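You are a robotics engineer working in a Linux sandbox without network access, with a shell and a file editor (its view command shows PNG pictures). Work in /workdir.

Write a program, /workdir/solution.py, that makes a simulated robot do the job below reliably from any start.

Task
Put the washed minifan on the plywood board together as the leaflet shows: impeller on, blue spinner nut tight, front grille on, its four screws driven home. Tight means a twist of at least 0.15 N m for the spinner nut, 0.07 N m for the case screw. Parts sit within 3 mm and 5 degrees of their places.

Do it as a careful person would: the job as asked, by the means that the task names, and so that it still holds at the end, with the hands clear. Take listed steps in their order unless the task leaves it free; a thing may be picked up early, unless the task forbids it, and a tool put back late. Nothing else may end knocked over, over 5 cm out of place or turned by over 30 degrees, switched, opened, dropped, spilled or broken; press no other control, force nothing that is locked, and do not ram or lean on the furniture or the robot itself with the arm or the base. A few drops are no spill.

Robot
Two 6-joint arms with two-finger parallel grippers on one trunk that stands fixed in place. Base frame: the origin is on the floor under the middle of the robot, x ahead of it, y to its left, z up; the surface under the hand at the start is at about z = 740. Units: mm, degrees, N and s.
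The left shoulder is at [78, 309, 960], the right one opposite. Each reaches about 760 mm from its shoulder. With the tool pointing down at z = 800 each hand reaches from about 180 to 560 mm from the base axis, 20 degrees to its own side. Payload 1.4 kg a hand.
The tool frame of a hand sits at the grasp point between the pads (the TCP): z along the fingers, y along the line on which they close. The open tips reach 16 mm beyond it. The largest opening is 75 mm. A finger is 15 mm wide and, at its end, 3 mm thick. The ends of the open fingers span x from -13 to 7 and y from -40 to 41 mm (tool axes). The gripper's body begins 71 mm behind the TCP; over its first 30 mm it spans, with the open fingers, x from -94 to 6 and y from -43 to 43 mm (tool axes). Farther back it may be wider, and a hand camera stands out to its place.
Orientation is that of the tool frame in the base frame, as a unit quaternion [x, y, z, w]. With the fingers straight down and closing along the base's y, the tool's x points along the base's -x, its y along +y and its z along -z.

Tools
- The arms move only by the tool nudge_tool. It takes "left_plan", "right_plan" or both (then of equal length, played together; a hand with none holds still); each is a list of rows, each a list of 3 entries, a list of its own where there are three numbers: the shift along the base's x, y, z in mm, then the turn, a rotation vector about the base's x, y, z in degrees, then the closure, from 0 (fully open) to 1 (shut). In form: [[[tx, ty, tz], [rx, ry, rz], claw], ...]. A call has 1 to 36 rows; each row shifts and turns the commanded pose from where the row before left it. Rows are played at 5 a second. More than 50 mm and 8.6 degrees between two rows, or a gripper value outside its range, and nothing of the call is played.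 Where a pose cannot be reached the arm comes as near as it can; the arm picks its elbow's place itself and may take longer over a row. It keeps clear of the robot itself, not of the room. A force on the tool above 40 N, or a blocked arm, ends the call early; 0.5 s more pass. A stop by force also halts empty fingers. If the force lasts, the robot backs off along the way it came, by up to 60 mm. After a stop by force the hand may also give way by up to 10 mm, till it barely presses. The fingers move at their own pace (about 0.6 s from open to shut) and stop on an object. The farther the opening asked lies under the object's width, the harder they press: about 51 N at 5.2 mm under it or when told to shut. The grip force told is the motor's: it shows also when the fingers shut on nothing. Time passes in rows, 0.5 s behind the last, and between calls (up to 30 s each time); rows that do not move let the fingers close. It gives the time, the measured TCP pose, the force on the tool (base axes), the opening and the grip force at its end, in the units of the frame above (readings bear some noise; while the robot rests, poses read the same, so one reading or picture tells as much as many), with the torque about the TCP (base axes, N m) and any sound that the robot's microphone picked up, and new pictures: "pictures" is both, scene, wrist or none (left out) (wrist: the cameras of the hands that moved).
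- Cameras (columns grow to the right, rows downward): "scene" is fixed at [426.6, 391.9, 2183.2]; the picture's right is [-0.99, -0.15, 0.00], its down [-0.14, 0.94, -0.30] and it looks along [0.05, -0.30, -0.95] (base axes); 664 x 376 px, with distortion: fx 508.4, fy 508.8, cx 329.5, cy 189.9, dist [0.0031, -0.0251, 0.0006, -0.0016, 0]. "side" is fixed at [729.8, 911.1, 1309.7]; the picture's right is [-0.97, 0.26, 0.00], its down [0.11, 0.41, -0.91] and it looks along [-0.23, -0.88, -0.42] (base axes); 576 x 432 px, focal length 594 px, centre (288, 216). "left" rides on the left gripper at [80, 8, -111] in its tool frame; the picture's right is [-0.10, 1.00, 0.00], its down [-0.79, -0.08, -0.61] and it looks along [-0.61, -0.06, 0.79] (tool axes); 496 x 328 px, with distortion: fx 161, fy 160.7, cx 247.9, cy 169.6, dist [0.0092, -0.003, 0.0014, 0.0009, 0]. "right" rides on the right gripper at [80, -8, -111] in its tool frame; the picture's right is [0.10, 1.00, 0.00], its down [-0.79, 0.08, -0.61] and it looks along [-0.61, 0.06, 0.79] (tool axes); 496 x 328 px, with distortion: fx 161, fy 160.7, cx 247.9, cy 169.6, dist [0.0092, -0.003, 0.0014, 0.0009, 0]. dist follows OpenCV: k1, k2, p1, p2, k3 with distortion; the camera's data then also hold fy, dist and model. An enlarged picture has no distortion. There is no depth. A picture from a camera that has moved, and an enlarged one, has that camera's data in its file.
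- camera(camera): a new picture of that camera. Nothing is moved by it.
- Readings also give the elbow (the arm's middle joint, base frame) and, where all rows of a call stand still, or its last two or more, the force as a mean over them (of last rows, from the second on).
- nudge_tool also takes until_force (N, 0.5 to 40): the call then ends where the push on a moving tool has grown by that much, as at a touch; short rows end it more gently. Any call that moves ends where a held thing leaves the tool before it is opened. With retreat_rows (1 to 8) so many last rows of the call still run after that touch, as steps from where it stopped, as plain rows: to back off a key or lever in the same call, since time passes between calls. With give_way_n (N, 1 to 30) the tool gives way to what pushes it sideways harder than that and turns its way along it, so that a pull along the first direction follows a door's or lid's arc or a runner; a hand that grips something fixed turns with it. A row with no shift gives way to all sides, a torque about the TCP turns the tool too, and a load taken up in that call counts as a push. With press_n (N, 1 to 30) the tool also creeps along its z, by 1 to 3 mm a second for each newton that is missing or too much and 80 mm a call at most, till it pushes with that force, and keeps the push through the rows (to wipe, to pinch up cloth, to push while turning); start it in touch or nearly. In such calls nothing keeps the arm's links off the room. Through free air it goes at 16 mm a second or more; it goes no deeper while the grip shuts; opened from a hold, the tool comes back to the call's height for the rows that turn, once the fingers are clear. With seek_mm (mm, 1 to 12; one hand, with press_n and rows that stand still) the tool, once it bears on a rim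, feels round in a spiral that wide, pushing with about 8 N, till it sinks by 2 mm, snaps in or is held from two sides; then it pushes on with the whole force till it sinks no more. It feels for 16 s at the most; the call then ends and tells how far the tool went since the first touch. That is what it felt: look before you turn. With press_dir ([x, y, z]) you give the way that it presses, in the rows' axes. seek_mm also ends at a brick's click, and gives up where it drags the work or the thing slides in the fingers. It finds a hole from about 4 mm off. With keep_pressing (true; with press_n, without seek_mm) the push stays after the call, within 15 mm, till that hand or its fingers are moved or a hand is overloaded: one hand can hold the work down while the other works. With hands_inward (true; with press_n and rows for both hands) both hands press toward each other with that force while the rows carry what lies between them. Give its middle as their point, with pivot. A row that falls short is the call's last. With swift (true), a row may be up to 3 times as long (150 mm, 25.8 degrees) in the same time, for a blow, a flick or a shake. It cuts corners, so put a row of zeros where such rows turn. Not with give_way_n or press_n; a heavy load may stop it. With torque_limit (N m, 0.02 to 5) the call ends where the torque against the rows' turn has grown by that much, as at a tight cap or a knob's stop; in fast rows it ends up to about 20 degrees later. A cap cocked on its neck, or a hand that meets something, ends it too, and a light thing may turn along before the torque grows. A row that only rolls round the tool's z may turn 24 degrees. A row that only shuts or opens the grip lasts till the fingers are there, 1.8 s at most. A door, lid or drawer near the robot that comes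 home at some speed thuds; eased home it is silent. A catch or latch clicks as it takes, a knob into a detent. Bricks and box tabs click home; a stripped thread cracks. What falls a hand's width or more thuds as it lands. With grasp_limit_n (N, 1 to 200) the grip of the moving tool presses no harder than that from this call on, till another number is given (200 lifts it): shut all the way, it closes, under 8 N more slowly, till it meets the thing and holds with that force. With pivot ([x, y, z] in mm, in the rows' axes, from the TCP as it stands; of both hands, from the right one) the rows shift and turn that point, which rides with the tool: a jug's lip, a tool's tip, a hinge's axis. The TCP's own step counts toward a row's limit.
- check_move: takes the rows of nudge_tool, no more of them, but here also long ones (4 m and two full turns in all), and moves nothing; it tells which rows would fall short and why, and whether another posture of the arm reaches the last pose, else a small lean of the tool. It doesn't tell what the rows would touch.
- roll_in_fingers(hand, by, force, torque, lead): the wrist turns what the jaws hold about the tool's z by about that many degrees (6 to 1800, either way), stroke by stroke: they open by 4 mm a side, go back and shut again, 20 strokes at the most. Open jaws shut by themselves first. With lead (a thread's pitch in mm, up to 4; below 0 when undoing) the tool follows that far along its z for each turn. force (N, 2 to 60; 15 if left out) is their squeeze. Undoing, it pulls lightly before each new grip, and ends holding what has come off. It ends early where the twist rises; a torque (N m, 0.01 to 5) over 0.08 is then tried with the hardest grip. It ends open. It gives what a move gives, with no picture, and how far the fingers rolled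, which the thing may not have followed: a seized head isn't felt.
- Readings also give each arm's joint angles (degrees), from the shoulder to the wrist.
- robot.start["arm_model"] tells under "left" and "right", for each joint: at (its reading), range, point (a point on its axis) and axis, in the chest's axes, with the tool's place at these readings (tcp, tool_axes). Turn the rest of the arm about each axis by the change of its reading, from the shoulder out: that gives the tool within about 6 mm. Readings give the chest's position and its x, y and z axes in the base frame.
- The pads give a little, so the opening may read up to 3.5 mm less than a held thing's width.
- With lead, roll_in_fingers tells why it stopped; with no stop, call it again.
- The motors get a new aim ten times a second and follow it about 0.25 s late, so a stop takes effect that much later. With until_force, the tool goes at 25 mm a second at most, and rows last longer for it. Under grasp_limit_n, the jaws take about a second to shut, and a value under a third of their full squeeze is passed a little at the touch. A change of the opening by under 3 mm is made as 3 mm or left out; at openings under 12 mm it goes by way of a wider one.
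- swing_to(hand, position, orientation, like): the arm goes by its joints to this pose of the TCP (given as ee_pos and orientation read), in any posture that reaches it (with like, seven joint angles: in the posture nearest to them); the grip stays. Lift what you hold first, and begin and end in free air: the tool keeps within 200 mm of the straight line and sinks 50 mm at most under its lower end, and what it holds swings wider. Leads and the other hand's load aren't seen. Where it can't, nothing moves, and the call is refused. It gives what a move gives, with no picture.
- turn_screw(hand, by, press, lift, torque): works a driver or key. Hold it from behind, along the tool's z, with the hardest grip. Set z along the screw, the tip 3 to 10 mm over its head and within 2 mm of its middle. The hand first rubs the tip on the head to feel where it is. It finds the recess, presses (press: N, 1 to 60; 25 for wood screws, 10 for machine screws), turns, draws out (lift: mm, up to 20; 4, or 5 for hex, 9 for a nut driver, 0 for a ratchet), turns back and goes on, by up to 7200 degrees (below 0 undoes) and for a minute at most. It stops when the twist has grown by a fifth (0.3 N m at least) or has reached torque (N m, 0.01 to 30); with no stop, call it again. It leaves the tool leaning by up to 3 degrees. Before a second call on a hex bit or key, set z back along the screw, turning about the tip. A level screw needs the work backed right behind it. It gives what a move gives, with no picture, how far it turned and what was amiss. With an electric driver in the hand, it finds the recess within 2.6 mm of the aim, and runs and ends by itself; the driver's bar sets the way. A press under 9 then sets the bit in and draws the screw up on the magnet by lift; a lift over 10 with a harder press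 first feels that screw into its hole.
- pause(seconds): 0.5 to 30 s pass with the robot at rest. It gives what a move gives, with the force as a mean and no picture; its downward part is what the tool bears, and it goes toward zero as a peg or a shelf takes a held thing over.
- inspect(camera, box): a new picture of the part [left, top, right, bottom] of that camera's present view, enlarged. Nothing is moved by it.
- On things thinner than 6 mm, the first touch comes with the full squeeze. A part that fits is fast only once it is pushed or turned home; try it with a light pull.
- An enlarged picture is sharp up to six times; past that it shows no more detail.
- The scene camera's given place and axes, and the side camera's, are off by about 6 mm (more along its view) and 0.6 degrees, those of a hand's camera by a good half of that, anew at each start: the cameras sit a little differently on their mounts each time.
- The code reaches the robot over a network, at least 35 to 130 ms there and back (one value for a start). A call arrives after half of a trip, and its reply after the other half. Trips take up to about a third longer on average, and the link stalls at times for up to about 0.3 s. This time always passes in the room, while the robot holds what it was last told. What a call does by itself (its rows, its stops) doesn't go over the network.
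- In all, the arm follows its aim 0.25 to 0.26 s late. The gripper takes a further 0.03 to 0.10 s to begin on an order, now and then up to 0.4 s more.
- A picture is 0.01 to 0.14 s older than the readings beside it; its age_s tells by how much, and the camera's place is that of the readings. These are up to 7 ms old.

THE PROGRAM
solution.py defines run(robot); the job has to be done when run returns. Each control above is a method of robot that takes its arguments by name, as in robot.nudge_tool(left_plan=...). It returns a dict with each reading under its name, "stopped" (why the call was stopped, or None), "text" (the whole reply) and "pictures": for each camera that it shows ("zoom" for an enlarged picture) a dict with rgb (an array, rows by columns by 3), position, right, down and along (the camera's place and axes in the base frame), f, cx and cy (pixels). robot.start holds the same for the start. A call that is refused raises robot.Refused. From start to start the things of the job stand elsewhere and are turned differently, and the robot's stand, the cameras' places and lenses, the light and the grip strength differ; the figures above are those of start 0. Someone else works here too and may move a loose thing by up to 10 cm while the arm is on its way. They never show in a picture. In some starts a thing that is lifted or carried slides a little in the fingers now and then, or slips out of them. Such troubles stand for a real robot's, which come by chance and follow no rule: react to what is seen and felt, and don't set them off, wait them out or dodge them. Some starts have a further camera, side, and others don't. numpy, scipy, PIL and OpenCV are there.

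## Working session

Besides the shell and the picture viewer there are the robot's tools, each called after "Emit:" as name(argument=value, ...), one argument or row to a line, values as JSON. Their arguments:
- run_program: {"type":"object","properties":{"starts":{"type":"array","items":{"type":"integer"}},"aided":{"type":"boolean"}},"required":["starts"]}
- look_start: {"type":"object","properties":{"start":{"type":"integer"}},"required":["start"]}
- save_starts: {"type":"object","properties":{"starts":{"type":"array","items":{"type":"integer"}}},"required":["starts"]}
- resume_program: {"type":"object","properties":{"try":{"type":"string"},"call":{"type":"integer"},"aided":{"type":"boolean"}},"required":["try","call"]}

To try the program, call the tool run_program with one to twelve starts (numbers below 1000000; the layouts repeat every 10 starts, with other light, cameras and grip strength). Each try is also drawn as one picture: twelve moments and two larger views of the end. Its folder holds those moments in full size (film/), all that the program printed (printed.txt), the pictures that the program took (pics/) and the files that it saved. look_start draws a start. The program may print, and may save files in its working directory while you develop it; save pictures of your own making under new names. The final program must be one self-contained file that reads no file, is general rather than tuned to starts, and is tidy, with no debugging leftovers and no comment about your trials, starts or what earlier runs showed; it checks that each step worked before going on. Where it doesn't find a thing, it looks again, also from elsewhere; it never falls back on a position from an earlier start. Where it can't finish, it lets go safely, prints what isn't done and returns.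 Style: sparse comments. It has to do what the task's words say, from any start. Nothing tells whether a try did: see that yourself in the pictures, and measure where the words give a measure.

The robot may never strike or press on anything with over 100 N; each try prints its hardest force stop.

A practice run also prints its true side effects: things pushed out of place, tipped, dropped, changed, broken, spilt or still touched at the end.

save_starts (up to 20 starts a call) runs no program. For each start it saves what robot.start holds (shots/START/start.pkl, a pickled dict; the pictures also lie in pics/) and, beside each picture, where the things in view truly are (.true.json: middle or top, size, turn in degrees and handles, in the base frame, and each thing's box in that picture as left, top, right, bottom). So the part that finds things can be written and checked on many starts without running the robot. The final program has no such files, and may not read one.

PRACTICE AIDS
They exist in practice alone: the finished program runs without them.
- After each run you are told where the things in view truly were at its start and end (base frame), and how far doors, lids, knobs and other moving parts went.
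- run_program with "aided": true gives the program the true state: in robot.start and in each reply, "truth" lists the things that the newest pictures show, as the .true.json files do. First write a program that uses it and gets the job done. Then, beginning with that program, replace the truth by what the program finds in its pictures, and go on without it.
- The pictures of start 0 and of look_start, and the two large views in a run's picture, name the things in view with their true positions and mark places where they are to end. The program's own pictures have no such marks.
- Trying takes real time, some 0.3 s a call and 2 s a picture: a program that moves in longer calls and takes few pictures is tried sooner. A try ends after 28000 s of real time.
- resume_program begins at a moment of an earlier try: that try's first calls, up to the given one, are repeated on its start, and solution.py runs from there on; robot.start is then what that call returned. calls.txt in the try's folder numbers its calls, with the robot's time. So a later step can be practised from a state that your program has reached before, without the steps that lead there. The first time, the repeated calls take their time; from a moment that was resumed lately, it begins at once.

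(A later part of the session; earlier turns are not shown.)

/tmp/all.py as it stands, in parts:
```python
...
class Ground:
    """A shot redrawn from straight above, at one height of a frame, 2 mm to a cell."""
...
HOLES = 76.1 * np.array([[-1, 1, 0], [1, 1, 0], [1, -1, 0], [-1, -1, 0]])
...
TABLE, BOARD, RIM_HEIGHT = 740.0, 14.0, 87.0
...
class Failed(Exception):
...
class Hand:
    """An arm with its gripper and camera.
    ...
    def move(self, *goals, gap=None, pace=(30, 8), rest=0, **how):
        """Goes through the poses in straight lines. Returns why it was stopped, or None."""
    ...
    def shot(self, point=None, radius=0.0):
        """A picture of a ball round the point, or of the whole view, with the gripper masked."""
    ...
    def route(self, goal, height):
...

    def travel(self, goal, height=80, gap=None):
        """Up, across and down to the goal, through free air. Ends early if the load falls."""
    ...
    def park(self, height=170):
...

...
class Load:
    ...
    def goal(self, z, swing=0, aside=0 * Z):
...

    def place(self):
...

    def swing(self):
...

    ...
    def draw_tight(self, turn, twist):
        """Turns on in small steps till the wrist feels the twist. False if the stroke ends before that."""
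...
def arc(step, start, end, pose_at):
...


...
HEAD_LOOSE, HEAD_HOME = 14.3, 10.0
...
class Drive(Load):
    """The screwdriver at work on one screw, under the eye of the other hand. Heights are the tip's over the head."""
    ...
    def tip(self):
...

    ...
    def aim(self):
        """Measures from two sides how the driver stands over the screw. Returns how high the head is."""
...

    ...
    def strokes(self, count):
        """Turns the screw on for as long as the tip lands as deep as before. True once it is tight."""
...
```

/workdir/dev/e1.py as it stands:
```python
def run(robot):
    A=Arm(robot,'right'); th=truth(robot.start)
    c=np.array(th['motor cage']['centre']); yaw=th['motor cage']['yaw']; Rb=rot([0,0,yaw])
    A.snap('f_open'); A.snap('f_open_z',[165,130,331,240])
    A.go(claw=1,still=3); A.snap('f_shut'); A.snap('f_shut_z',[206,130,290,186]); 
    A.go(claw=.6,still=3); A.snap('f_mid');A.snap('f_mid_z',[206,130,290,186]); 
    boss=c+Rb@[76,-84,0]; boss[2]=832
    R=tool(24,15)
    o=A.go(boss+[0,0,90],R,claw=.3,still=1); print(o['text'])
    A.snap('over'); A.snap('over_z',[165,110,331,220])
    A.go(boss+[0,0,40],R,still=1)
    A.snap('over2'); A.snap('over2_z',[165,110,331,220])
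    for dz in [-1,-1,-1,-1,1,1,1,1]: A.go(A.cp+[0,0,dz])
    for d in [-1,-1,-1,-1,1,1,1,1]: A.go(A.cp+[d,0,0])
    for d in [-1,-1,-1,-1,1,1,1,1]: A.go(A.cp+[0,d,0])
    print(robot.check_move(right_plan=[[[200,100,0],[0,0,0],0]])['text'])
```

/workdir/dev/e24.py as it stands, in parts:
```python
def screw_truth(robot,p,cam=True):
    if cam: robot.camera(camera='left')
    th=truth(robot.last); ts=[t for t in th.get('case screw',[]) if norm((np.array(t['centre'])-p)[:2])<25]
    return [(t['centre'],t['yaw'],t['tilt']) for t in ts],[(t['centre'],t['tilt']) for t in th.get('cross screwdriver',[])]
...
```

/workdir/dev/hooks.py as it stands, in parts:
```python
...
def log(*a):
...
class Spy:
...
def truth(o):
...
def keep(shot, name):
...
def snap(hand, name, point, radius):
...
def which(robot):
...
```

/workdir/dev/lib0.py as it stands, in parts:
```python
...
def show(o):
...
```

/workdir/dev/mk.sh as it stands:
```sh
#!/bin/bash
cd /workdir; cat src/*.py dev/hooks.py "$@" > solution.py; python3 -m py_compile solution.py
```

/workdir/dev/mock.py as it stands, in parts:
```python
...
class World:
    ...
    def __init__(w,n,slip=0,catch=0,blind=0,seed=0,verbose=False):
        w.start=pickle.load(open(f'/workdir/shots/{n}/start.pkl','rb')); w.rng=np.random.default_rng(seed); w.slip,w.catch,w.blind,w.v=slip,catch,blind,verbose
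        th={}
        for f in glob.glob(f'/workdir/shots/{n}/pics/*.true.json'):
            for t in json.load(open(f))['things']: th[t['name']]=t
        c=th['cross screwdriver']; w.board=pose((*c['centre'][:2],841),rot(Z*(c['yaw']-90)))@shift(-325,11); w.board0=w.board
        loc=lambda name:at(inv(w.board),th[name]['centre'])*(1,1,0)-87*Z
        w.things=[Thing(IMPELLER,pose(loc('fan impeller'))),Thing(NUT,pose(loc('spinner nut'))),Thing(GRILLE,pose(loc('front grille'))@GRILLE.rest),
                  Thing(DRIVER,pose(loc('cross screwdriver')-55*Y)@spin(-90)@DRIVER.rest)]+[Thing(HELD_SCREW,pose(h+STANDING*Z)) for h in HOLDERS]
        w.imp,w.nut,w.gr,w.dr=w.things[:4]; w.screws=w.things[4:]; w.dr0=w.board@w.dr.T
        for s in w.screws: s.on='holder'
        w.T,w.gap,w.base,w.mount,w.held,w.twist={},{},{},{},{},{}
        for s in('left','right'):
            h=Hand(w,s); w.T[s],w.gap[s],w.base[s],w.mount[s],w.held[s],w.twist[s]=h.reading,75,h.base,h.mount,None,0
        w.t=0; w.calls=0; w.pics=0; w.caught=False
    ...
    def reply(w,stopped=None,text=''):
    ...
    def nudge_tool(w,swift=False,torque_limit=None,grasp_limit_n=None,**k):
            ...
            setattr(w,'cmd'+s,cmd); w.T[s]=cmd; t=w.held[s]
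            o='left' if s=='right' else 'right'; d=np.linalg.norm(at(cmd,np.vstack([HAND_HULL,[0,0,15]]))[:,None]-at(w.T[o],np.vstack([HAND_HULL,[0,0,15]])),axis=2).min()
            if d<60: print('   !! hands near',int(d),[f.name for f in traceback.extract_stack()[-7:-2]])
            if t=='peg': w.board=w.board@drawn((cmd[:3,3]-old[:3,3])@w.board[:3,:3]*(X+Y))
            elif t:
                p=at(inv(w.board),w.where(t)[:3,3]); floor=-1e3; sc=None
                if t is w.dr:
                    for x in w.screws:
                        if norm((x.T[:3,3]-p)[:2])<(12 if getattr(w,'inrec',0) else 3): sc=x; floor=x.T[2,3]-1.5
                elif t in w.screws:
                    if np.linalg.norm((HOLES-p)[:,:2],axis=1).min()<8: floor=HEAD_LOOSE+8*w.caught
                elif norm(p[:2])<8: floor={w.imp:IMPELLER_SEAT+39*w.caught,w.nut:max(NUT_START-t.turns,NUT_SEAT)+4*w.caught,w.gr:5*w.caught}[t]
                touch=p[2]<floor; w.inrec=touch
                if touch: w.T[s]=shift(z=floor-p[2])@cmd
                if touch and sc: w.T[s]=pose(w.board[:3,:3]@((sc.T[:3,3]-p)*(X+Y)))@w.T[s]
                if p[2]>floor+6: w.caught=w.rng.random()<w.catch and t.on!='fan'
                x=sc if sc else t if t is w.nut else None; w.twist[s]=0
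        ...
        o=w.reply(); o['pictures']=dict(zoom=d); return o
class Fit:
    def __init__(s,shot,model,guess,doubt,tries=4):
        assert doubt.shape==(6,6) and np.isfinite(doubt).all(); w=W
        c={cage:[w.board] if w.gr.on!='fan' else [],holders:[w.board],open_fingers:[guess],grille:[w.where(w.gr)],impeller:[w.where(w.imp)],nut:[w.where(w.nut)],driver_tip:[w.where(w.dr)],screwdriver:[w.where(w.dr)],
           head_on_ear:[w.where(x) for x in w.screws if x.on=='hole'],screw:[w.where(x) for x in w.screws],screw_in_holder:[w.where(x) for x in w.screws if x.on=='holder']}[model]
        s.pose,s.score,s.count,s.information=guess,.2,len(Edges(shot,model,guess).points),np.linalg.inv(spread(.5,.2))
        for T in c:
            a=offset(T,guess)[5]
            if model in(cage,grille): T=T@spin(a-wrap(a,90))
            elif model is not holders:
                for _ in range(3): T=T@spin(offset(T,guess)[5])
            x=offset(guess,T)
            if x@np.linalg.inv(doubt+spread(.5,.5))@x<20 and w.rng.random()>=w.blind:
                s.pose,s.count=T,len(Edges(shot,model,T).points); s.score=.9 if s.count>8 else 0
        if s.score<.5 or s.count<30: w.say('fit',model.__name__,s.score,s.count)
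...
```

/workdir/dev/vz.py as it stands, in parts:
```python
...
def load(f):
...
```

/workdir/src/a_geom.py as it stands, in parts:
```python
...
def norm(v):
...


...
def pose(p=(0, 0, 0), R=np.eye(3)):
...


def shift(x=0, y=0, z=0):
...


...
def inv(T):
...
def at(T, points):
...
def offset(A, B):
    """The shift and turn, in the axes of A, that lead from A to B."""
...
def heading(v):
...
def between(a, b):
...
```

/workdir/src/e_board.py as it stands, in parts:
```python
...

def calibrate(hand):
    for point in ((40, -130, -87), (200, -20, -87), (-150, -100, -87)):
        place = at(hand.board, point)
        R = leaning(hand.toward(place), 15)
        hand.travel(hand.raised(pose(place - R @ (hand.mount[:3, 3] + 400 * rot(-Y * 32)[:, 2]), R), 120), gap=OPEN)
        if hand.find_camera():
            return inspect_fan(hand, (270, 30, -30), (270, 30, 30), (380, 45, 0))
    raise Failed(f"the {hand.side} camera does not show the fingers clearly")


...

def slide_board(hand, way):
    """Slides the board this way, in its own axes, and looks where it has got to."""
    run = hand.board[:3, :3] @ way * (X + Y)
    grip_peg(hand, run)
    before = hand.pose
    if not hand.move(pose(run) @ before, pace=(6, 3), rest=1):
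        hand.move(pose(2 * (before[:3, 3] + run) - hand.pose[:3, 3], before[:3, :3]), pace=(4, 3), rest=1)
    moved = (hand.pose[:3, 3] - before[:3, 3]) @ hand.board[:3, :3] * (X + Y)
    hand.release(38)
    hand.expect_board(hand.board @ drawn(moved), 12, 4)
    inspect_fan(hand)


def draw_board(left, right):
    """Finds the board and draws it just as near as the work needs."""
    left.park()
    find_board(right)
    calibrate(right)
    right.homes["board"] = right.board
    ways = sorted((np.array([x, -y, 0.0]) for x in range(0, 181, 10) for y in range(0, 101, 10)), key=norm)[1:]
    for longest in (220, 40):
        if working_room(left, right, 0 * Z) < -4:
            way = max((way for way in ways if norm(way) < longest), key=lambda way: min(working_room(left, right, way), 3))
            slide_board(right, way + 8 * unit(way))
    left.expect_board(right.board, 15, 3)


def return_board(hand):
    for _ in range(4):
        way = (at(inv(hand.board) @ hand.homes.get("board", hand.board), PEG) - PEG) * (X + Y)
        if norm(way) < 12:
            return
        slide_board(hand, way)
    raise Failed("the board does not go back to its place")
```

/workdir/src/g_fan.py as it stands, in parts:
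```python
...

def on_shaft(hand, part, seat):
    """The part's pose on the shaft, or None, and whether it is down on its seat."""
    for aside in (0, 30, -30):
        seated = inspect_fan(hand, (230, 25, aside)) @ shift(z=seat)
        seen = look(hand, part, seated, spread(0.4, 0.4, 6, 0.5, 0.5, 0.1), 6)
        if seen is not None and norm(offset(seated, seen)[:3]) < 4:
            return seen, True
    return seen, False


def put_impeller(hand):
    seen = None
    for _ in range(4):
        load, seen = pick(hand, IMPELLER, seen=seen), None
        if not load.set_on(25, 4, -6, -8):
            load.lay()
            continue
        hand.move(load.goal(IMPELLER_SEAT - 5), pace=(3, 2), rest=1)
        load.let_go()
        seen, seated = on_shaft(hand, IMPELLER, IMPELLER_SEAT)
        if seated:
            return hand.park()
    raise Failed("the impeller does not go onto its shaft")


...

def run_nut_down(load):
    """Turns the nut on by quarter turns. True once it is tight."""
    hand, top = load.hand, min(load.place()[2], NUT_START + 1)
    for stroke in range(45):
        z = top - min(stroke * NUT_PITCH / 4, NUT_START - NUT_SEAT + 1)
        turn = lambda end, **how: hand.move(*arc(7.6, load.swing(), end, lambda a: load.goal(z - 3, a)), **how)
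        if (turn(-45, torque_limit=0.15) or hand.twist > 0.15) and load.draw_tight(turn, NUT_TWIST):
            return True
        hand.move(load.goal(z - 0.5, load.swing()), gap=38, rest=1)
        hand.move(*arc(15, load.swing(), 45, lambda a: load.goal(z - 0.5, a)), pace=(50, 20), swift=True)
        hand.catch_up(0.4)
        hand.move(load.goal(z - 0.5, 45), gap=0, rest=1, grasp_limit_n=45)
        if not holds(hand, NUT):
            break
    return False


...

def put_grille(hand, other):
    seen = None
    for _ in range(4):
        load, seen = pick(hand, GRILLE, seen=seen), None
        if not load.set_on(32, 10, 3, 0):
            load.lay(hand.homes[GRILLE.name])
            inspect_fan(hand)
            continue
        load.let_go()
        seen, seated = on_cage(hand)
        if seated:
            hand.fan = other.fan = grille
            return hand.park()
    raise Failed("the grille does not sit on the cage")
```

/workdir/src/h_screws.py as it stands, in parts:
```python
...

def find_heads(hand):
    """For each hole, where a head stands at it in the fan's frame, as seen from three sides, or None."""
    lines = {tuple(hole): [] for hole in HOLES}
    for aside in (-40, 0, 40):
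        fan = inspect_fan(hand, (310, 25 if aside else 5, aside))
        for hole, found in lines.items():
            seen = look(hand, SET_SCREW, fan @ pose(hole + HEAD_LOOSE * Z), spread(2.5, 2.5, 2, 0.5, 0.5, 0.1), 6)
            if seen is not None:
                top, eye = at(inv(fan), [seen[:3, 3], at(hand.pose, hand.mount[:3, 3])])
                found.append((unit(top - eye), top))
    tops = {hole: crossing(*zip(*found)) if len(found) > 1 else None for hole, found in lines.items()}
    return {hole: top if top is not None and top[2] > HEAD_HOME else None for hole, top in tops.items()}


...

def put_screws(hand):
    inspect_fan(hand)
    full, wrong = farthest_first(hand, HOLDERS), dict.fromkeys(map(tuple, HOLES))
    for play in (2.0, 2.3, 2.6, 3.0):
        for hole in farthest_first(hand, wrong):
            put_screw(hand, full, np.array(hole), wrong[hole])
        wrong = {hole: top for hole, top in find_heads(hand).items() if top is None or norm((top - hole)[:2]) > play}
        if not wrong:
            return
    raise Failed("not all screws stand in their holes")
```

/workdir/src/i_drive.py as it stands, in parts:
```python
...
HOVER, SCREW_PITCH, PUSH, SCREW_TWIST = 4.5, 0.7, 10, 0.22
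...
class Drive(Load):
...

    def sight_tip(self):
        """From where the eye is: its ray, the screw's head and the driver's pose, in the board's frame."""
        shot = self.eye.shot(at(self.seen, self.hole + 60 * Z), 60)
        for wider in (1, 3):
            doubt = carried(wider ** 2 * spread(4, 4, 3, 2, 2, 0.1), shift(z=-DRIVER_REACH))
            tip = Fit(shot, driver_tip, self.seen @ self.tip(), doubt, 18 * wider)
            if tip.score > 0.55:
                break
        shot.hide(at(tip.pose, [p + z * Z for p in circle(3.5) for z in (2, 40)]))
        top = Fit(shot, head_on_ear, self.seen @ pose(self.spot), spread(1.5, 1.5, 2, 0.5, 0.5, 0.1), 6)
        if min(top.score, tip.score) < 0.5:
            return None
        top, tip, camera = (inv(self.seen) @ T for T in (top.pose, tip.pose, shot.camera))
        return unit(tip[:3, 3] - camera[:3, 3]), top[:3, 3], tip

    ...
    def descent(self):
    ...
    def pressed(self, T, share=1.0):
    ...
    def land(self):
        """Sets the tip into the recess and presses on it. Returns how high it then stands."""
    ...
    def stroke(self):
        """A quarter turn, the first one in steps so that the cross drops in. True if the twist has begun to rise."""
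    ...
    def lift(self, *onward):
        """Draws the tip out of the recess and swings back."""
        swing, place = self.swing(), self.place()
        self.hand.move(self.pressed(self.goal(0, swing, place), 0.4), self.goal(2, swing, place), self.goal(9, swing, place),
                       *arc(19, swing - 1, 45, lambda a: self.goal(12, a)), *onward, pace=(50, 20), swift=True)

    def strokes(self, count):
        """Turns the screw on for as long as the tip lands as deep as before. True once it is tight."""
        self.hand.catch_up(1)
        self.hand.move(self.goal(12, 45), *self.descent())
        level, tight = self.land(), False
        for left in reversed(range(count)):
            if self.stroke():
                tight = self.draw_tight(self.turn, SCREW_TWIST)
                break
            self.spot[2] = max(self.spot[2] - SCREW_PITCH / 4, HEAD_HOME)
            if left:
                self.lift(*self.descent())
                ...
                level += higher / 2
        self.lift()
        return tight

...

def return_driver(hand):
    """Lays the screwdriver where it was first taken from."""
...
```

```bash
cd /workdir; grep STROKE runs/031_start1/log.txt | cut -c1-110; python3 - <<'E'
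s=open('dev/mock.py').read()
s=s.replace("(12 if getattr(w,'inrec',0) else 3): sc=x; floor=x.T[2,3]-1.5","(40 if getattr(w,'inrec',0) else 8): sc=x; floor=x.T[2,3]-1.5")
open('dev/mock.py','w').write(s)
E
OMP_NUM_THREADS=1 timeout 550 python3 dev/mock.py "range(10)" 2>&1 | cut -c1-260 | grep -v "hands near [45]" | uniq | head -70
```

```text
STROKE 0 [ 0.99  3.77 -3.54] level None M [-0.13  0.1   0.  ] 10.0
STROKE 1 [-0.54  2.56 -3.29] level -3.5390940397993056 M [-0.32  0.12 -0.04] 12.9
STROKE 2 [-0.75  1.04 -3.07] level -3.4159464482722104 M [-0.31  0.17 -0.04] 12.8
STROKE 3 [-0.25  2.14 -3.11] level -3.244682688518888 M [-0.35  0.15 -0.03] 12.4
STROKE 4 [ 1.02  2.91 -3.84] level -3.1795014758036735 M [-0.34  0.18 -0.09] 13.0
STROKE 5 [ 0.77  2.63 -3.63] level -3.5105975508913874 M [-0.4   0.16 -0.09] 12.0
STROKE 6 [ 1.34  2.55 -3.65] level -3.572008369887359 M [-0.3   0.13 -0.04] 11.6
STROKE 7 [ 1.26  2.58 -4.14] level None M [-0.33  0.19 -0.03] 11.8
STROKE 8 [ 0.85  2.   -4.38] level -4.13919006618562 M [-0.33  0.16 -0.03] 11.8
STROKE 9 [ 0.73  3.12 -3.93] level -4.2591319259718485 M [-0.17  0.07 -0.06] 10.0
STROKE 10 [ 0.49  1.   -4.15] level -4.094155101609032 M [-0.1   0.14 -0.04] 10.5
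STROKE 11 [ 0.44  1.1  -4.07] level -4.122542742624619 M [-0.28  0.08  0.03] 10.3
STROKE 12 [ 0.72  2.88 -3.73] level -4.096418509457679 M [-0.37  0.16 -0.06] 12.3
STROKE 13 [ 1.15  1.35 -3.46] level -3.9152808389934024 M [-0.22  0.15 -0.03] 12.9
STROKE 14 [ 1.44  2.49 -4.54] level None M [-0.05  0.08 -0.02] 9.8
STROKE 15 [ 1.    2.14 -4.36] level -4.543727972793693 M [-0.36  0.17  0.02] 12.3
STROKE 16 [ 1.22  3.71 -4.34] level -4.45352771491323 M [-0.15  0.1  -0.05] 10.0
STROKE 17 [ 0.32  2.14 -4.07] level -4.395563788657685 M [-0.37  0.14 -0.01] 11.7
STROKE 18 [ 0.65  1.52 -4.22] level -4.233799984191206 M [-0.38  0.15 -0.04] 12.6
STROKE 19 [ 1.05  2.3  -4.23] level -4.22780731514336 M [-0.49  0.16 -0.07] 11.7
STROKE 20 [ 0.97  2.78 -4.03] level -4.231385596850334 M [-0.41  0.15 -0.08] 11.6
STROKE 21 [ 0.96  0.78 -3.86] level None M [-0.03  0.06  0.  ] 9.0
STROKE 22 [ 0.49  0.95 -3.68] level -3.855819712244717 M [-0.37  0.14 -0.04] 10.8
STROKE 23 [ 1.04  2.54 -3.49] level -3.769256663704523 M [-0.29  0.11 -0.05] 12.2
STROKE 24 [ 0.64  1.29 -3.3 ] level -3.6311360923051614 M [-0.33  0.14 -0.03] 11.5
STROKE 25 [ 0.14  0.75 -3.32] level -3.465292806648472 M [-0.37  0.11  0.01] 11.1
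== start 0
t498    !! short right trunk [ 91.7 -64.2 874.5] ['drive_screws', 'drive_screw', 'run_down', 'strokes', 'lift']
t569    !! short right trunk [ 91.7 -64.2 874.5] ['drive_screws', 'drive_screw', 'run_down', 'strokes', 'lift']
t641    !! short right trunk [ 91.7 -64.2 874.5] ['drive_screws', 'drive_screw', 'run_down', 'strokes', 'lift']
t649 Not done: screws driven home (the screwdriver's tip is not to be seen over the screw).
left hand empty 649; left hand clear 653; right hand empty 667; screwdriver back 707; board back 728; right hand clear 733; 
  sim 733 s, 529 calls, 133 pics, cpu 15 board [-0.1 -0.1  0.   0.   0.   0.1] driver [-0.  -0.1 -0.3] [-41.0, -11.0, 0.0, -80.0, 14.3, 14.3, 14.3, 14.3]
== start 1
t492    !! short right trunk [103.2 -54.4 872.3] ['drive_screws', 'drive_screw', 'run_down', 'strokes', 'lift']
t567    !! short right trunk [103.2 -54.4 872.3] ['drive_screws', 'drive_screw', 'run_down', 'strokes', 'lift']
t641    !! short right trunk [103.3 -54.4 872.2] ['drive_screws', 'drive_screw', 'run_down', 'strokes', 'lift']
t649 Not done: screws driven home (the screwdriver's tip is not to be seen over the screw).
left hand empty 649; left hand clear 653; right hand empty 670; screwdriver back 704; board back 724; right hand clear 729; 
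  sim 729 s, 527 calls, 133 pics, cpu 14 board [-0.1 -0.1  0.   0.   0.   0.1] driver [-0.  -0.1 -0.3] [-41.0, -11.0, 0.0, -80.0, 14.3, 14.3, 14.3, 14.3]
== start 2
t478    !! hands near 38 ['run_down', 'aim', 'sight_from', 'look_from', 'travel']
t1122    !! short right trunk [ 152.7 -218.1  850.8] ['drive_screws', 'drive_screw', 'run_down', 'strokes', 'lift']
t1132    !! short right trunk [ 151.5 -219.7  849.5] ['drive_screws', 'drive_screw', 'run_down', 'strokes', 'lift']
t1142    !! short right trunk [ 150.3 -221.3  848.1] ['drive_screws', 'drive_screw', 'run_down', 'strokes', 'lift']
t1152    !! short right trunk [ 149.1 -222.9  846.7] ['drive_screws', 'drive_screw', 'run_down', 'strokes', 'lift']
t1162    !! short right trunk [ 147.9 -224.5  845.3] ['drive_screws', 'drive_screw', 'run_down', 'strokes', 'lift']
t1172    !! short right trunk [ 146.7 -226.   843.9] ['drive_screws', 'drive_screw', 'run_down', 'strokes', 'lift']
t1182    !! short right trunk [ 145.5 -227.6  842.5] ['drive_screws', 'drive_screw', 'run_down', 'strokes', 'lift']
t1249    !! hands near 38 ['run_down', 'aim', 'sight_from', 'look_from', 'travel']
t1893    !! short right trunk [ 152.7 -218.1  850.3] ['drive_screws', 'drive_screw', 'run_down', 'strokes', 'lift']
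t1903    !! short right trunk [ 151.6 -219.7  848.9] ['drive_screws', 'drive_screw', 'run_down', 'strokes', 'lift']
t1913    !! short right trunk [ 150.4 -221.3  847.5] ['drive_screws', 'drive_screw', 'run_down', 'strokes', 'lift']
t1923    !! short right trunk [ 149.2 -222.9  846.2] ['drive_screws', 'drive_screw', 'run_down', 'strokes', 'lift']
t1933    !! short right trunk [ 148.  -224.5  844.8] ['drive_screws', 'drive_screw', 'run_down', 'strokes', 'lift']
t1943    !! short right trunk [ 146.8 -226.1  843.4] ['drive_screws', 'drive_screw', 'run_down', 'strokes', 'lift']
t1953    !! short right trunk [ 145.6 -227.6  842. ] ['drive_screws', 'drive_screw', 'run_down', 'strokes', 'lift']
t2020    !! hands near 38 ['run_down', 'aim', 'sight_from', 'look_from', 'travel']
t2664    !! short right trunk [ 152.8 -218.2  849.7] ['drive_screws', 'drive_screw', 'run_down', 'strokes', 'lift']
t2674    !! short right trunk [ 151.7 -219.7  848.4] ['drive_screws', 'drive_screw', 'run_down', 'strokes', 'lift']
t2684    !! short right trunk [ 150.5 -221.3  847. ] ['drive_screws', 'drive_screw', 'run_down', 'strokes', 'lift']
t2694    !! short right trunk [ 149.3 -222.9  845.6] ['drive_screws', 'drive_screw', 'run_down', 'strokes', 'lift']
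t2704    !! short right trunk [ 148.1 -224.5  844.2] ['drive_screws', 'drive_screw', 'run_down', 'strokes', 'lift']
t2714    !! short right trunk [ 146.9 -226.1  842.8] ['drive_screws', 'drive_screw', 'run_down', 'strokes', 'lift']
t2723    !! short right trunk [ 145.7 -227.7  841.5] ['drive_screws', 'drive_screw', 'run_down', 'strokes', 'lift']
t2737 Not done: screws driven home (the screwdriver's tip is not to be seen over the screw).
left hand empty 2737; left hand clear 2742; right hand empty 2755; screwdriver back 2791; board back 2812; right hand clear 2818; 
  sim 2818 s, 1636 calls, 469 pics, cpu 40 board [-0.   0.1  0.   0.   0.  -0.1] driver [ 0.  -0.   0.3] [-41.0, -11.0, 0.0, -80.0, 12.6, 14.3, 14.3, 14.3]
== start 3
t492    !! hands near 39 ['run_down', 'aim', 'sight_from', 'look_from', 'travel']
t1171    !! short right trunk [ 113.2 -196.6  850.7] ['drive_screws', 'drive_screw', 'run_down', 'strokes', 'lift']
t1188    !! short right trunk [ 111.7 -197.8  849.4] ['drive_screws', 'drive_screw', 'run_down', 'strokes', 'lift']
t1198    !! short right trunk [ 110.3 -199.   848.1] ['drive_screws', 'drive_screw', 'run_down', 'strokes', 'lift']
t1268    !! hands near 39 ['run_down', 'aim', 'sight_from', 'look_from', 'travel']
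t1946    !! short right trunk [ 113.3 -196.7  850.1] ['drive_screws', 'drive_screw', 'run_down', 'strokes', 'lift']
t1964    !! short right trunk [ 111.8 -197.9  848.8] ['drive_screws', 'drive_screw', 'run_down', 'strokes', 'lift']
t1974    !! short right trunk [ 110.4 -199.1  847.5] ['drive_screws', 'drive_screw', 'run_down', 'strokes', 'lift']
t2043    !! hands near 39 ['run_down', 'aim', 'sight_from', 'look_from', 'travel']
t2713    !! short right trunk [ 114.8 -195.6  850.8] ['drive_screws', 'drive_screw', 'run_down', 'strokes', 'lift']
t2730    !! short right trunk [ 113.3 -196.8  849.5] ['drive_screws', 'drive_screw', 'run_down', 'strokes', 'lift']
t2740    !! short right trunk [ 111.9 -198.   848.2] ['drive_screws', 'drive_screw', 'run_down', 'strokes', 'lift']
t2750    !! short right trunk [ 110.5 -199.1  846.9] ['drive_screws', 'drive_screw', 'run_down', 'strokes', 'lift']
t2764 Not done: screws driven home (the screwdriver's tip is not to be seen over the screw).
left hand empty 2764; left hand clear 2769; right hand empty 2782; screwdriver back 2818; board back 2841; right hand clear 2847; 
  sim 2847 s, 1653 calls, 476 pics, cpu 41 board [ 0.  -0.   0.   0.   0.   0.1] driver [-0.   0.  -0.3] [-41.0, -11.0, 0.0, -80.0, 14.3, 12.6, 14.3, 14.3]
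== start 4
t500    !! short right trunk [108.3 -95.7 882. ] ['run_down', 'strokes', 'stroke', '<genexpr>', 'turn']
t501    !! short right trunk [ 100.  -145.5  866.9] ['drive_screw', 'run_down', 'strokes', 'draw_tight', 'turn']
t501    !! short right trunk [  96.3 -132.2  867.5] ['drive_screw', 'run_down', 'strokes', 'draw_tight', 'turn']
t502    !! short right trunk [  96.7 -133.5  867.5] ['drive_screw', 'run_down', 'strokes', 'draw_tight', 'turn']
t503    !! short right trunk [  96.8 -134.   867.4] ['drive_screw', 'run_down', 'strokes', 'draw_tight', 'turn']
t504    !! short right trunk [  95.5 -129.4  867.7] ['drive_screw', 'run_down', 'strokes', 'draw_tight', 'turn']
t505    !! short right trunk [  95.9 -130.8  867.6] ['drive_screw', 'run_down', 'strokes', 'draw_tight', 'turn']
t505    !! short right trunk [  96.1 -131.6  867.6] ['drive_screw', 'run_down', 'strokes', 'draw_tight', 'turn']
t506    !! short right trunk [  97.4 -153.4  858.9] ['drive_screws', 'drive_screw', 'run_down', 'strokes', 'lift']
t582    !! short right trunk [108.3 -95.7 882. ] ['run_down', 'strokes', 'stroke', '<genexpr>', 'turn']
```

```bash
cd /workdir; python3 - <<'E'
s=open('src/i_drive.py').read()
old=s[s.index("        level, tight = self.land(), False"):s.index("        self.lift()\n        return tight")]
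new='''        lowest, highest, tight = -6.5, 1, False
        for left in reversed(range(count)):
            z = self.land()
            if not lowest < z < highest:
                break
            if self.stroke():
                tight = self.draw_tight(self.turn, SCREW_TWIST)
                break
            lowest, highest = z - 1.8, z + 1.3
            self.spot[2] = max(self.spot[2] - SCREW_PITCH / 4, HEAD_HOME)
            if left:
                self.lift(*self.descent())
'''
s=s.replace(old,new)
s=s.replace('''        self.hand.move(self.pressed(self.goal(0, swing, place), 0.4), self.goal(2, swing, place), self.goal(9, swing, place),
                       *arc(19, swing - 1, 45, lambda a: self.goal(12, a)), *onward, pace=(50, 20), swift=True)
''','''        out = self.pressed(self.goal(0, swing, place), 0.4), self.goal(2, swing, place), self.goal(5, swing, place * (X + Y))
        self.hand.move(*out, *arc(19, swing - 1, 45, lambda a: self.goal(12, a)), *onward, pace=(50, 20), swift=True)
''')
open('src/i_drive.py','w').write(s)
s=open('dev/mock.py').read()
s=s.replace("(40 if getattr(w,'inrec',0) else 8)","(8 if getattr(w,'inrec',0) else 3)").replace("class Fit:","Hand.pushing=lambda s,T,p,f:pose(f/3)@T\nclass Fit:")
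open('dev/mock.py','w').write(s)
E
OMP_NUM_THREADS=1 timeout 550 python3 dev/mock.py "range(10)" 2>&1 | cut -c1-260 | grep -v "hands near [345]" | uniq | head -50
```

```text
== start 0
screws driven home 1527; left hand empty 1527; left hand clear 1528; right hand empty 1542; screwdriver back 1583; board back 1603; right hand clear 1608; 
  sim 1608 s, 1004 calls, 267 pics, cpu 22 board [-0.1 -0.1  0.   0.   0.   0.1] driver [-0.  -0.1 -0.3] [-41.0, -11.0, 0.0, -80.0, 10.0, 10.0, 10.0, 10.0]
== start 1
screws driven home 1520; left hand empty 1520; left hand clear 1522; right hand empty 1533; screwdriver back 1568; board back 1588; right hand clear 1592; 
  sim 1592 s, 999 calls, 267 pics, cpu 21 board [-0.1 -0.1  0.   0.   0.   0.1] driver [-0.  -0.1 -0.3] [-41.0, -11.0, 0.0, -80.0, 10.0, 10.0, 10.0, 10.0]
== start 2
screws driven home 1517; left hand empty 1517; left hand clear 1519; right hand empty 1533; screwdriver back 1569; board back 1590; right hand clear 1595; 
  sim 1595 s, 993 calls, 267 pics, cpu 21 board [-0.   0.1  0.   0.   0.  -0.1] driver [ 0.  -0.   0.3] [-41.0, -11.0, 0.0, -80.0, 10.0, 10.0, 10.0, 10.0]
== start 3
screws driven home 1531; left hand empty 1531; left hand clear 1533; right hand empty 1548; screwdriver back 1585; board back 1608; right hand clear 1614; 
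  sim 1614 s, 997 calls, 267 pics, cpu 20 board [ 0.  -0.   0.   0.   0.   0.1] driver [-0.   0.  -0.3] [-41.0, -11.0, 0.0, -80.0, 10.0, 10.0, 10.0, 10.0]
== start 4
screws driven home 1524; left hand empty 1524; left hand clear 1526; right hand empty 1539; screwdriver back 1580; board back 1602; right hand clear 1607; 
  sim 1607 s, 1010 calls, 267 pics, cpu 20 board [-0. -0.  0.  0.  0.  0.] driver [-0.  -0.  -0.2] [-41.0, -11.0, 0.0, -80.0, 10.0, 10.0, 10.0, 10.0]
== start 5
screws driven home 1528; left hand empty 1528; left hand clear 1529; right hand empty 1543; screwdriver back 1583; board back 1603; right hand clear 1608; 
  sim 1608 s, 1003 calls, 267 pics, cpu 22 board [-0.1 -0.1  0.   0.   0.   0.1] driver [-0.  -0.1 -0.4] [-41.0, -11.0, 0.0, -80.0, 10.0, 10.0, 10.0, 10.0]
== start 6
screws driven home 1525; left hand empty 1525; left hand clear 1526; right hand empty 1542; screwdriver back 1579; board back 1600; right hand clear 1606; 
  sim 1606 s, 995 calls, 267 pics, cpu 21 board [-0.   0.   0.   0.   0.  -0.1] driver [ 0.  -0.   0.4] [-41.0, -11.0, 0.0, -80.0, 10.0, 10.0, 10.0, 10.0]
== start 7
screws driven home 1526; left hand empty 1526; left hand clear 1527; right hand empty 1543; screwdriver back 1579; board back 1600; right hand clear 1605; 
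  sim 1605 s, 996 calls, 267 pics, cpu 22 board [ 0.   0.1  0.   0.   0.  -0.1] driver [0.  0.  0.2] [-41.0, -11.0, 0.0, -80.0, 10.0, 10.0, 10.0, 10.0]
== start 8
screws driven home 1527; left hand empty 1527; left hand clear 1529; right hand empty 1542; screwdriver back 1583; board back 1604; right hand clear 1608; 
  sim 1608 s, 1010 calls, 267 pics, cpu 22 board [-0. -0.  0.  0.  0.  0.] driver [-0.  -0.  -0.1] [-41.0, -11.0, 0.0, -80.0, 10.0, 10.0, 10.0, 10.0]
== start 9
screws driven home 1534; left hand empty 1534; left hand clear 1535; right hand empty 1551; screwdriver back 1587; board back 1609; right hand clear 1614; 
  sim 1614 s, 995 calls, 267 pics, cpu 22 board [-0.  0.  0.  0.  0. -0.] driver [ 0.  -0.   0.2] [-41.0, -11.0, 0.0, -80.0, 10.0, 10.0, 10.0, 10.0]
```

```bash
cd /workdir; df -h /workdir | tail -1; du -sh runs; du -sh runs/025_start1; cat > dev/watch.py <<'E'
def wrapf(name, show, owner=None):
    f = getattr(owner, name) if owner else globals()[name]
    def g(*a, **k):
        try: r = f(*a, **k)
        except Failed as e: log('>>', name, 'FAILED', e); raise
        try: log('>>', name, *show(r, *a, **k))
        except Exception as e: log('>> showerr', name, repr(e))
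        return r
    g.__name__ = name
    setattr(owner, name, g) if owner else globals().__setitem__(name, g)
LAST = {}
_getattr = Spy.__getattr__
def _ga(s, k):
    f = _getattr(s, k)
    if k not in ('inspect', 'camera'): return f
    def g(**kw):
        o = f(**kw); LAST.update(truth(o)); return o
    return g
Spy.__getattr__ = _ga
def tr(*names): return [(n[:9], [(t['centre'], t['yaw'], t['tilt']) for t in LAST.get(n, [])]) for n in names]
def trs(p): return [(t['centre'], t['yaw'], t['tilt']) for t in LAST.get('case screw', []) if norm((np.array(t['centre']) - p)[:2]) < 25]
TRUE = {'impeller': 'fan impeller', 'spinner nut': 'spinner nut', 'grille': 'front grille', 'screw': 'case screw', 'screwdriver': 'cross screwdriver'}
now = lambda h: 't%.0f' % h.robot.last.get('time', h.reply['time'])
wrapf('slide_board', lambda r, h, way: (now(h), way, h.board[:3, 3], heading(h.board[:3, 0]), tr('motor cage')))
wrapf('calibrate', lambda r, h: (now(h), h.side, h.bias, h.board[:3, 3], tr('motor cage')))
wrapf('search', lambda r, h, p: (now(h), p.name, at(r, p.middle), 'on board', at(inv(h.board) @ r, p.middle), heading(r[:3, 2]), tr(TRUE[p.name])))
wrapf('take', lambda r, h, p, *a: (now(h), p.name, r, h.gap, h.load and h.load.held[:3, 3]))
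wrapf('set_on', lambda r, s, *a: (now(s.hand), s.part.name, r, s.place(), 'tilt', between((s.hand.pose @ s.held)[:3, 2], Z)), Load)
wrapf('in_hand', lambda r, s: (s.part.name, r, s.held[:3, 3], s.held[:3, 2]), Load)
wrapf('lay', lambda r, s, *a: (now(s.hand), s.part.name), Load)
wrapf('draw_tight', lambda r, s, *a: (now(s.hand), r, s.swing(), s.hand.twist, s.place()), Load)
wrapf('run_nut_down', lambda r, s: (now(s.hand), r, s.place()))
wrapf('on_shaft', lambda r, h, p, z: (now(h), p.name, r[1], r[0] is not None and offset(h.board @ shift(z=z), r[0]), tr(TRUE[p.name], 'motor cage')))
wrapf('on_cage', lambda r, h: (now(h), r[1], r[0] is not None and offset(h.board, r[0]), tr('front grille', 'motor cage')))
wrapf('find_heads', lambda r, h: (now(h), [(None if t is None else t - k, trs(at(h.board, k))) for k, t in (h.shot() and r).items()]))
wrapf('aim', lambda r, s: (now(s.hand), s.hole[:2], 'top %.2f spot %.2f' % (r, s.spot[2]), s.place(), 'tilt %.1f' % between(s.tip()[:3, 2], Z), s.held[:3, 3], trs(at(s.hand.board, s.hole))), Drive)
wrapf('sight_tip', lambda r, s: (r and (r[1] - s.spot, r[2][:3, 3] - r[1] - s.place()), trs(at(s.hand.board, s.hole))), Drive)
wrapf('land', lambda r, s: (now(s.hand), s.place(), s.hand.force[2], s.hand.twist), Drive)
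wrapf('turn', lambda r, s, *a, **k: ('%.0f' % s.swing(), s.place(), 'drift', s.drift, 'tw', s.hand.twist, s.hand.force[2], 'STOP' if r else ''), Drive)
wrapf('strokes', lambda r, s, n: (now(s.hand), r), Drive)
wrapf('drive_screw', lambda r, h, e, hole: (now(h), hole, trs(at(h.board, hole))))
for _k in ('draw_board', 'put_impeller', 'put_nut', 'put_grille', 'put_screws', 'drive_screws', 'return_driver', 'return_board'):
    wrapf(_k, lambda r, *h: (now(h[0]), 'call', h[0].robot.n))
_run = run
E
cat > dev/e31.py <<'E'
DROPS = {}
_travel = Hand.travel
def _dtravel(s, goal, height=80, gap=None):
    if s.robot.last.get('time', 0) > LIMIT[0]: LIMIT[0] += 200; raise Failed('time')
    if s.load and DROPS.get(s.load.part.name):
        k = DROPS[s.load.part.name].pop(0)
        if k is not None:
            r = s.route(goal, height); s.move(*r[:max(int(len(r) * k), 1)]); s.move(gap=s.load.part.opening, rest=2); s.move(gap=0, rest=3)
            snap(s, 'drop_%d' % s.robot.n, None, 0); log('>> DROPPED', s.load.part.name, at(inv(s.board), s.pose[:3, 3]), tr(TRUE[s.load.part.name]))
            return 'left the tool'
    return _travel(s, goal, height, gap)
Hand.travel = _dtravel
_ground = Ground.__init__
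def _kground(s, shot, frame, z, *a):
    _ground(s, shot, frame, z, *a); _n[0] += 1; keep(shot, 'g%03d_%d' % (_n[0], z))
Ground.__init__ = _kground
LIMIT = [1150]
def run(robot):
    global put_impeller, put_nut, drive_screws
    robot = Spy(robot); n = which(robot); log('START', n)
    full = Drive.run_down
    def short(s):
        if norm(s.hole - HOLES[n % 4]) < 1: return full(s)
        s.hand.travel(s.goal(18, 45), -RIM_HEIGHT); s.aim(); s.strokes(2)
    Drive.run_down = short
    if n == 10: DROPS.update({'impeller': [0.1], 'spinner nut': [0.1], 'grille': [0.05], 'screw': [0.1, None, 0.25, None, None, None]})
    if n == 13:
        DROPS.update({'screw': [0.1, 0.2, 0.3, 0.1]}); put_impeller = lambda h: h.park(); put_nut = calibrate
    _run(robot)
E
dev/mk.sh dev/watch.py dev/e31.py; (OMP_NUM_THREADS=1 timeout 280 python3 dev/mock.py "range(0,6)" "slip=.3" 2>&1 | cut -c1-260 | grep -v "hands near [345]" | uniq | head -50 > /tmp/m1.txt &  OMP_NUM_THREADS=1 timeout 280 python3 dev/mock.py "range(4,10)" "catch=.3,blind=.1" 2>&1 | cut -c1-260 | grep -v "hands near [345]" | uniq | head -50 > /tmp/m2.txt; wait); cat /tmp/m1.txt /tmp/m2.txt
```

```text
/dev/vda        252G  2.3G   79G   3% /
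756M	runs
20M	runs/025_start1
== start 0
screws driven home 1654; left hand empty 1654; left hand clear 1655; right hand empty 1669; screwdriver back 1709; board back 1730; right hand clear 1735; 
  sim 1735 s, 1105 calls, 290 pics, cpu 24 board [-0.1 -0.1  0.   0.   0.   0.1] driver [-0.  -0.1 -0.3] [-41.0, -11.0, 0.0, -80.0, 10.0, 10.0, 10.0, 10.0]
== start 1
board in reach 38; impeller on 76; spinner nut tight 299; grille on 333; t477 Not done: screws in (the screw lies out of reach).
t477 Not done: screws driven home.
left hand empty 477; left hand clear 478; right hand empty 478; screwdriver back 478; board back 500; right hand clear 505; 
  sim 505 s, 345 calls, 68 pics, cpu 9 board [-0.1 -0.1  0.   0.   0.   0.1] driver [-0.  -0.1 -0.3] [-41.0, -11.0, 0.0, -80.0, -95.9, 14.3, 14.3, 14.3]
== start 2
board in reach 41; impeller on 78; spinner nut tight 280; grille on 335; t486 Not done: screws in (the screw lies out of reach).
t486 Not done: screws driven home.
left hand empty 486; left hand clear 487; right hand empty 487; screwdriver back 487; board back 509; right hand clear 514; 
  sim 514 s, 358 calls, 71 pics, cpu 10 board [-0.   0.1  0.   0.   0.  -0.1] driver [ 0.  -0.   0.3] [-41.0, -11.0, 0.0, -80.0, 14.3, 14.3, -81.9, 14.3]
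== start 3
board in reach 45; impeller on 82; spinner nut tight 287; grille on 342; t446 Not done: screws in (the screw lies out of reach).
t446 Not done: screws driven home.
left hand empty 446; left hand clear 448; right hand empty 448; screwdriver back 448; board back 471; right hand clear 477; 
  sim 477 s, 352 calls, 62 pics, cpu 10 board [ 0.  -0.   0.   0.   0.   0.1] driver [-0.   0.  -0.3] [-41.0, -11.0, 0.0, -80.0, -81.9, -81.9, 14.3, 14.3]
== start 4
screws driven home 1706; left hand empty 1706; left hand clear 1707; right hand empty 1722; t1731 Not done: screwdriver back (the screwdriver lies out of reach).
board back 1752; right hand clear 1757; 
  sim 1757 s, 1129 calls, 294 pics, cpu 23 board [-0. -0.  0.  0.  0.  0.] driver [  -0.9 -145.3  -19.7] [-41.0, -11.0, 0.0, -80.0, 10.0, 10.0, 10.0, 10.0]
== start 5
board in reach 39; impeller on 77; spinner nut tight 281; grille on 314; t504 Not done: screws in (the screw could not be picked up).
t504 Not done: screws driven home.
left hand empty 504; left hand clear 506; right hand empty 506; screwdriver back 506; board back 528; right hand clear 532; 
  sim 532 s, 387 calls, 79 pics, cpu 9 board [-0.1 -0.   0.   0.   0.   0.1] driver [-0.  -0.1 -0.4] [-41.0, -11.0, 0.0, -80.0, -81.9, 14.3, 14.3, -81.9]
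== start 4
t1320    !! hands near 23 ['run_down', 'aim', 'sight_from', 'look_from', 'travel']
t1320    !! hands near 17 ['run_down', 'aim', 'sight_from', 'look_from', 'travel']
screws driven home 1976; left hand empty 1976; left hand clear 1977; right hand empty 1991; screwdriver back 2032; board back 2056; right hand clear 2061; 
  sim 2061 s, 1365 calls, 402 pics, cpu 28 board [-0. -0.  0.  0.  0.  0.] driver [-0.  -0.  -0.2] [-41.0, -11.0, 0.0, -80.0, 10.0, 10.0, 10.0, 10.0]
== start 5
board in reach 48; t414 Not done: impeller on (the impeller does not go onto its shaft).
t414 Not done: spinner nut tight.
t414 Not done: grille on.
t414 Not done: screws in.
t414 Not done: screws driven home.
left hand empty 414; left hand clear 416; right hand empty 416; screwdriver back 416; board back 437; right hand clear 442; 
  sim 442 s, 289 calls, 86 pics, cpu 8 board [-0.1 -0.1  0.   0.   0.   0.1] driver [-0.  -0.1 -0.4] [-87.0, -87.0, -80.3, -80.0, -58.4, -58.4, -58.4, -58.4]
== start 6
screws driven home 2013; left hand empty 2013; left hand clear 2014; right hand empty 2030; screwdriver back 2067; board back 2089; right hand clear 2094; 
  sim 2094 s, 1357 calls, 398 pics, cpu 26 board [-0.1  0.   0.   0.   0.  -0.1] driver [ 0.  -0.1  0.4] [-41.0, -11.0, 0.0, -80.0, 10.0, 10.0, 10.0, 10.0]
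== start 7
screws driven home 2422; left hand empty 2422; left hand clear 2423; right hand empty 2439; screwdriver back 2476; board back 2497; right hand clear 2502; 
  sim 2502 s, 1620 calls, 477 pics, cpu 29 board [-0.   0.1  0.   0.   0.  -0.1] driver [ 0.  -0.   0.3] [-41.0, -11.0, 0.0, -80.0, 10.0, 10.0, 10.0, 10.0]
== start 8
board in reach 39; impeller on 177; spinner nut tight 395; grille on 428; t662    !! released in the air screw [73.4 77.3  5.3]
t853 Not done: screws in (the screw was not found).
t853 Not done: screws driven home.
left hand empty 853; left hand clear 854; right hand empty 854; screwdriver back 854; board back 876; right hand clear 881; 
  sim 881 s, 608 calls, 165 pics, cpu 12 board [-0. -0.  0.  0.  0.  0.] driver [-0.  -0.  -0.1] [-41.0, -11.0, 0.0, -80.0, 14.3, -81.9, 14.3, 14.3]
== start 9
screws driven home 1903; left hand empty 1903; left hand clear 1905; right hand empty 1920; screwdriver back 1976; board back 1998; right hand clear 2003; 
  sim 2003 s, 1323 calls, 391 pics, cpu 25 board [-0.  0.  0.  0.  0. -0.] driver [ 0.  -0.   0.2] [-41.0, -11.0, 0.0, -80.0, 10.0, 10.0, 10.0, 10.0]
```

```bash
cd /workdir; for n in 1 2 3 5; do OMP_NUM_THREADS=1 python3 dev/mock.py "[$n]" "slip=.3,verbose=True" 2>&1 | grep -A100 "grille on" | grep -v "hole \[" | cut -c1-150 | sed 's/^t[0-9]* *//' | head -32; done
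```

```text
grille on 333; t345   t345 grasped screw [ 3.   0.2 13.9]
t369 grasped screw [ 2.4  0.2 14. ]
t374 fell screw None [  58.3 -178.6  -95.9]
t385 grasped screw [ 2.4  0.2 14. ]
t409 grasped screw [ 1.6  0.2 13.2]
t412 fell screw None [192.4 -90.9 -81.9]
t418 fit screw_in_holder 0.2 94
t421 fit screw_in_holder 0.2 94
t425 fit screw_in_holder 0.2 94
t428 fit screw_in_holder 0.2 94
t434 fit screw 0.2 46
t444 grasped screw [ 3.2 -0.1 12.9]
t472 fit screw 0.2 46
t472 fit screw 0.2 80
t477 fit screw 0.2 46
Not done: screws in (the screw lies out of reach).
Not done: screws driven home.
left hand empty 477; left hand clear 478; right hand empty 478; screwdriver back 478; board back 500; right hand clear 505; 
  sim 505 s, 345 calls, 68 pics, cpu 8 board [-0.1 -0.1  0.   0.   0.   0.1] driver [-0.  -0.1 -0.3] [-41.0, -11.0, 0.0, -80.0, -95.9, 14.3, 14.3, 14.
grille on 335; t347   t347 grasped screw [ 2.9 -0.2 14.1]
t370 grasped screw [ 2.  -0.2 14.2]
t375 fell screw None [183.4  -3.8 -81.9]
t385 grasped screw [ 2.  -0.1 14.2]
t407 grasped screw [ 1.3 -0.2 13.3]
t425 fit screw_in_holder 0.2 96
t428 fit screw_in_holder 0.2 96
t435 fit screw 0.2 80
t442 grasped screw [ 2.8 -0.2 12.6]
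t449 fit screw 0.9 29
t453 released screw None [179.    0.  -81.9]
t463 fit screw 0.2 46
t472 grasped screw [ 2.8  0.3 12.7]
t476 fell screw None [179.  -28.9 -81.9]
t486 fit screw 0.2 80
Not done: screws in (the screw lies out of reach).
Not done: screws driven home.
left hand empty 486; left hand clear 487; right hand empty 487; screwdriver back 487; board back 509; right hand clear 514; 
  sim 514 s, 358 calls, 71 pics, cpu 9 board [-0.   0.1  0.   0.   0.  -0.1] driver [ 0.  -0.   0.3] [-41.0, -11.0, 0.0, -80.0, 14.3, 14.3, -81.9, 14.
grille on 342; t354   t354 grasped screw [ 3.1  0.2 13.8]
t379 grasped screw [ 1.8  0.1 13.8]
t401 grasped screw [ 1.6  0.1 13.3]
t405 fell screw None [ 127.3 -119.5  -81.9]
t415 grasped screw [ 1.6  0.1 13.3]
t420 fell screw None [155.  -84.8 -81.9]
t427 fit screw_in_holder 0.2 95
t430 fit screw_in_holder 0.2 94
t433 fit screw_in_holder 0.2 95
t437 fit screw_in_holder 0.2 94
t443 fit screw 0.2 79
Not done: screws in (the screw lies out of reach).
Not done: screws driven home.
left hand empty 446; left hand clear 448; right hand empty 448; screwdriver back 448; board back 471; right hand clear 477; 
  sim 477 s, 352 calls, 62 pics, cpu 9 board [ 0.  -0.   0.   0.   0.   0.1] driver [-0.   0.  -0.3] [-41.0, -11.0, 0.0, -80.0, -81.9, -81.9, 14.3, 14
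grille on 314; t326   t326 grasped screw [ 2.7  0.2 14. ]
t351 grasped screw [ 1.9  0.2 13.9]
t354 fell screw None [ 169.5 -122.1  -81.9]
t363 grasped screw [ 1.9  0.2 13.9]
t368 fell screw None [ 145.2 -102.5  -81.9]
t379 grasped screw [ 1.9  0.2 13.9]
t400 fit screw_in_holder 0.2 94
t403 fit screw_in_holder 0.2 94
t407 fit screw_in_holder 0.2 94
t410 fit screw_in_holder 0.2 94
t417 fit screw 0.2 46
t433 fit screw 0.2 46
t448 fit screw 0.2 46
t464 fit screw 0.2 46
t480 fit screw 0.2 46
t496 fit screw 0.2 46
Not done: screws in (the screw could not be picked up).
Not done: screws driven home.
left hand empty 504; left hand clear 506; right hand empty 506; screwdriver back 506; board back 528; right hand clear 532; 
  sim 532 s, 387 calls, 79 pics, cpu 9 board [-0.1 -0.   0.   0.   0.   0.1] driver [-0.  -0.1 -0.4] [-41.0, -11.0, 0.0, -80.0, -81.9, 14.3, 14.3, -81
```

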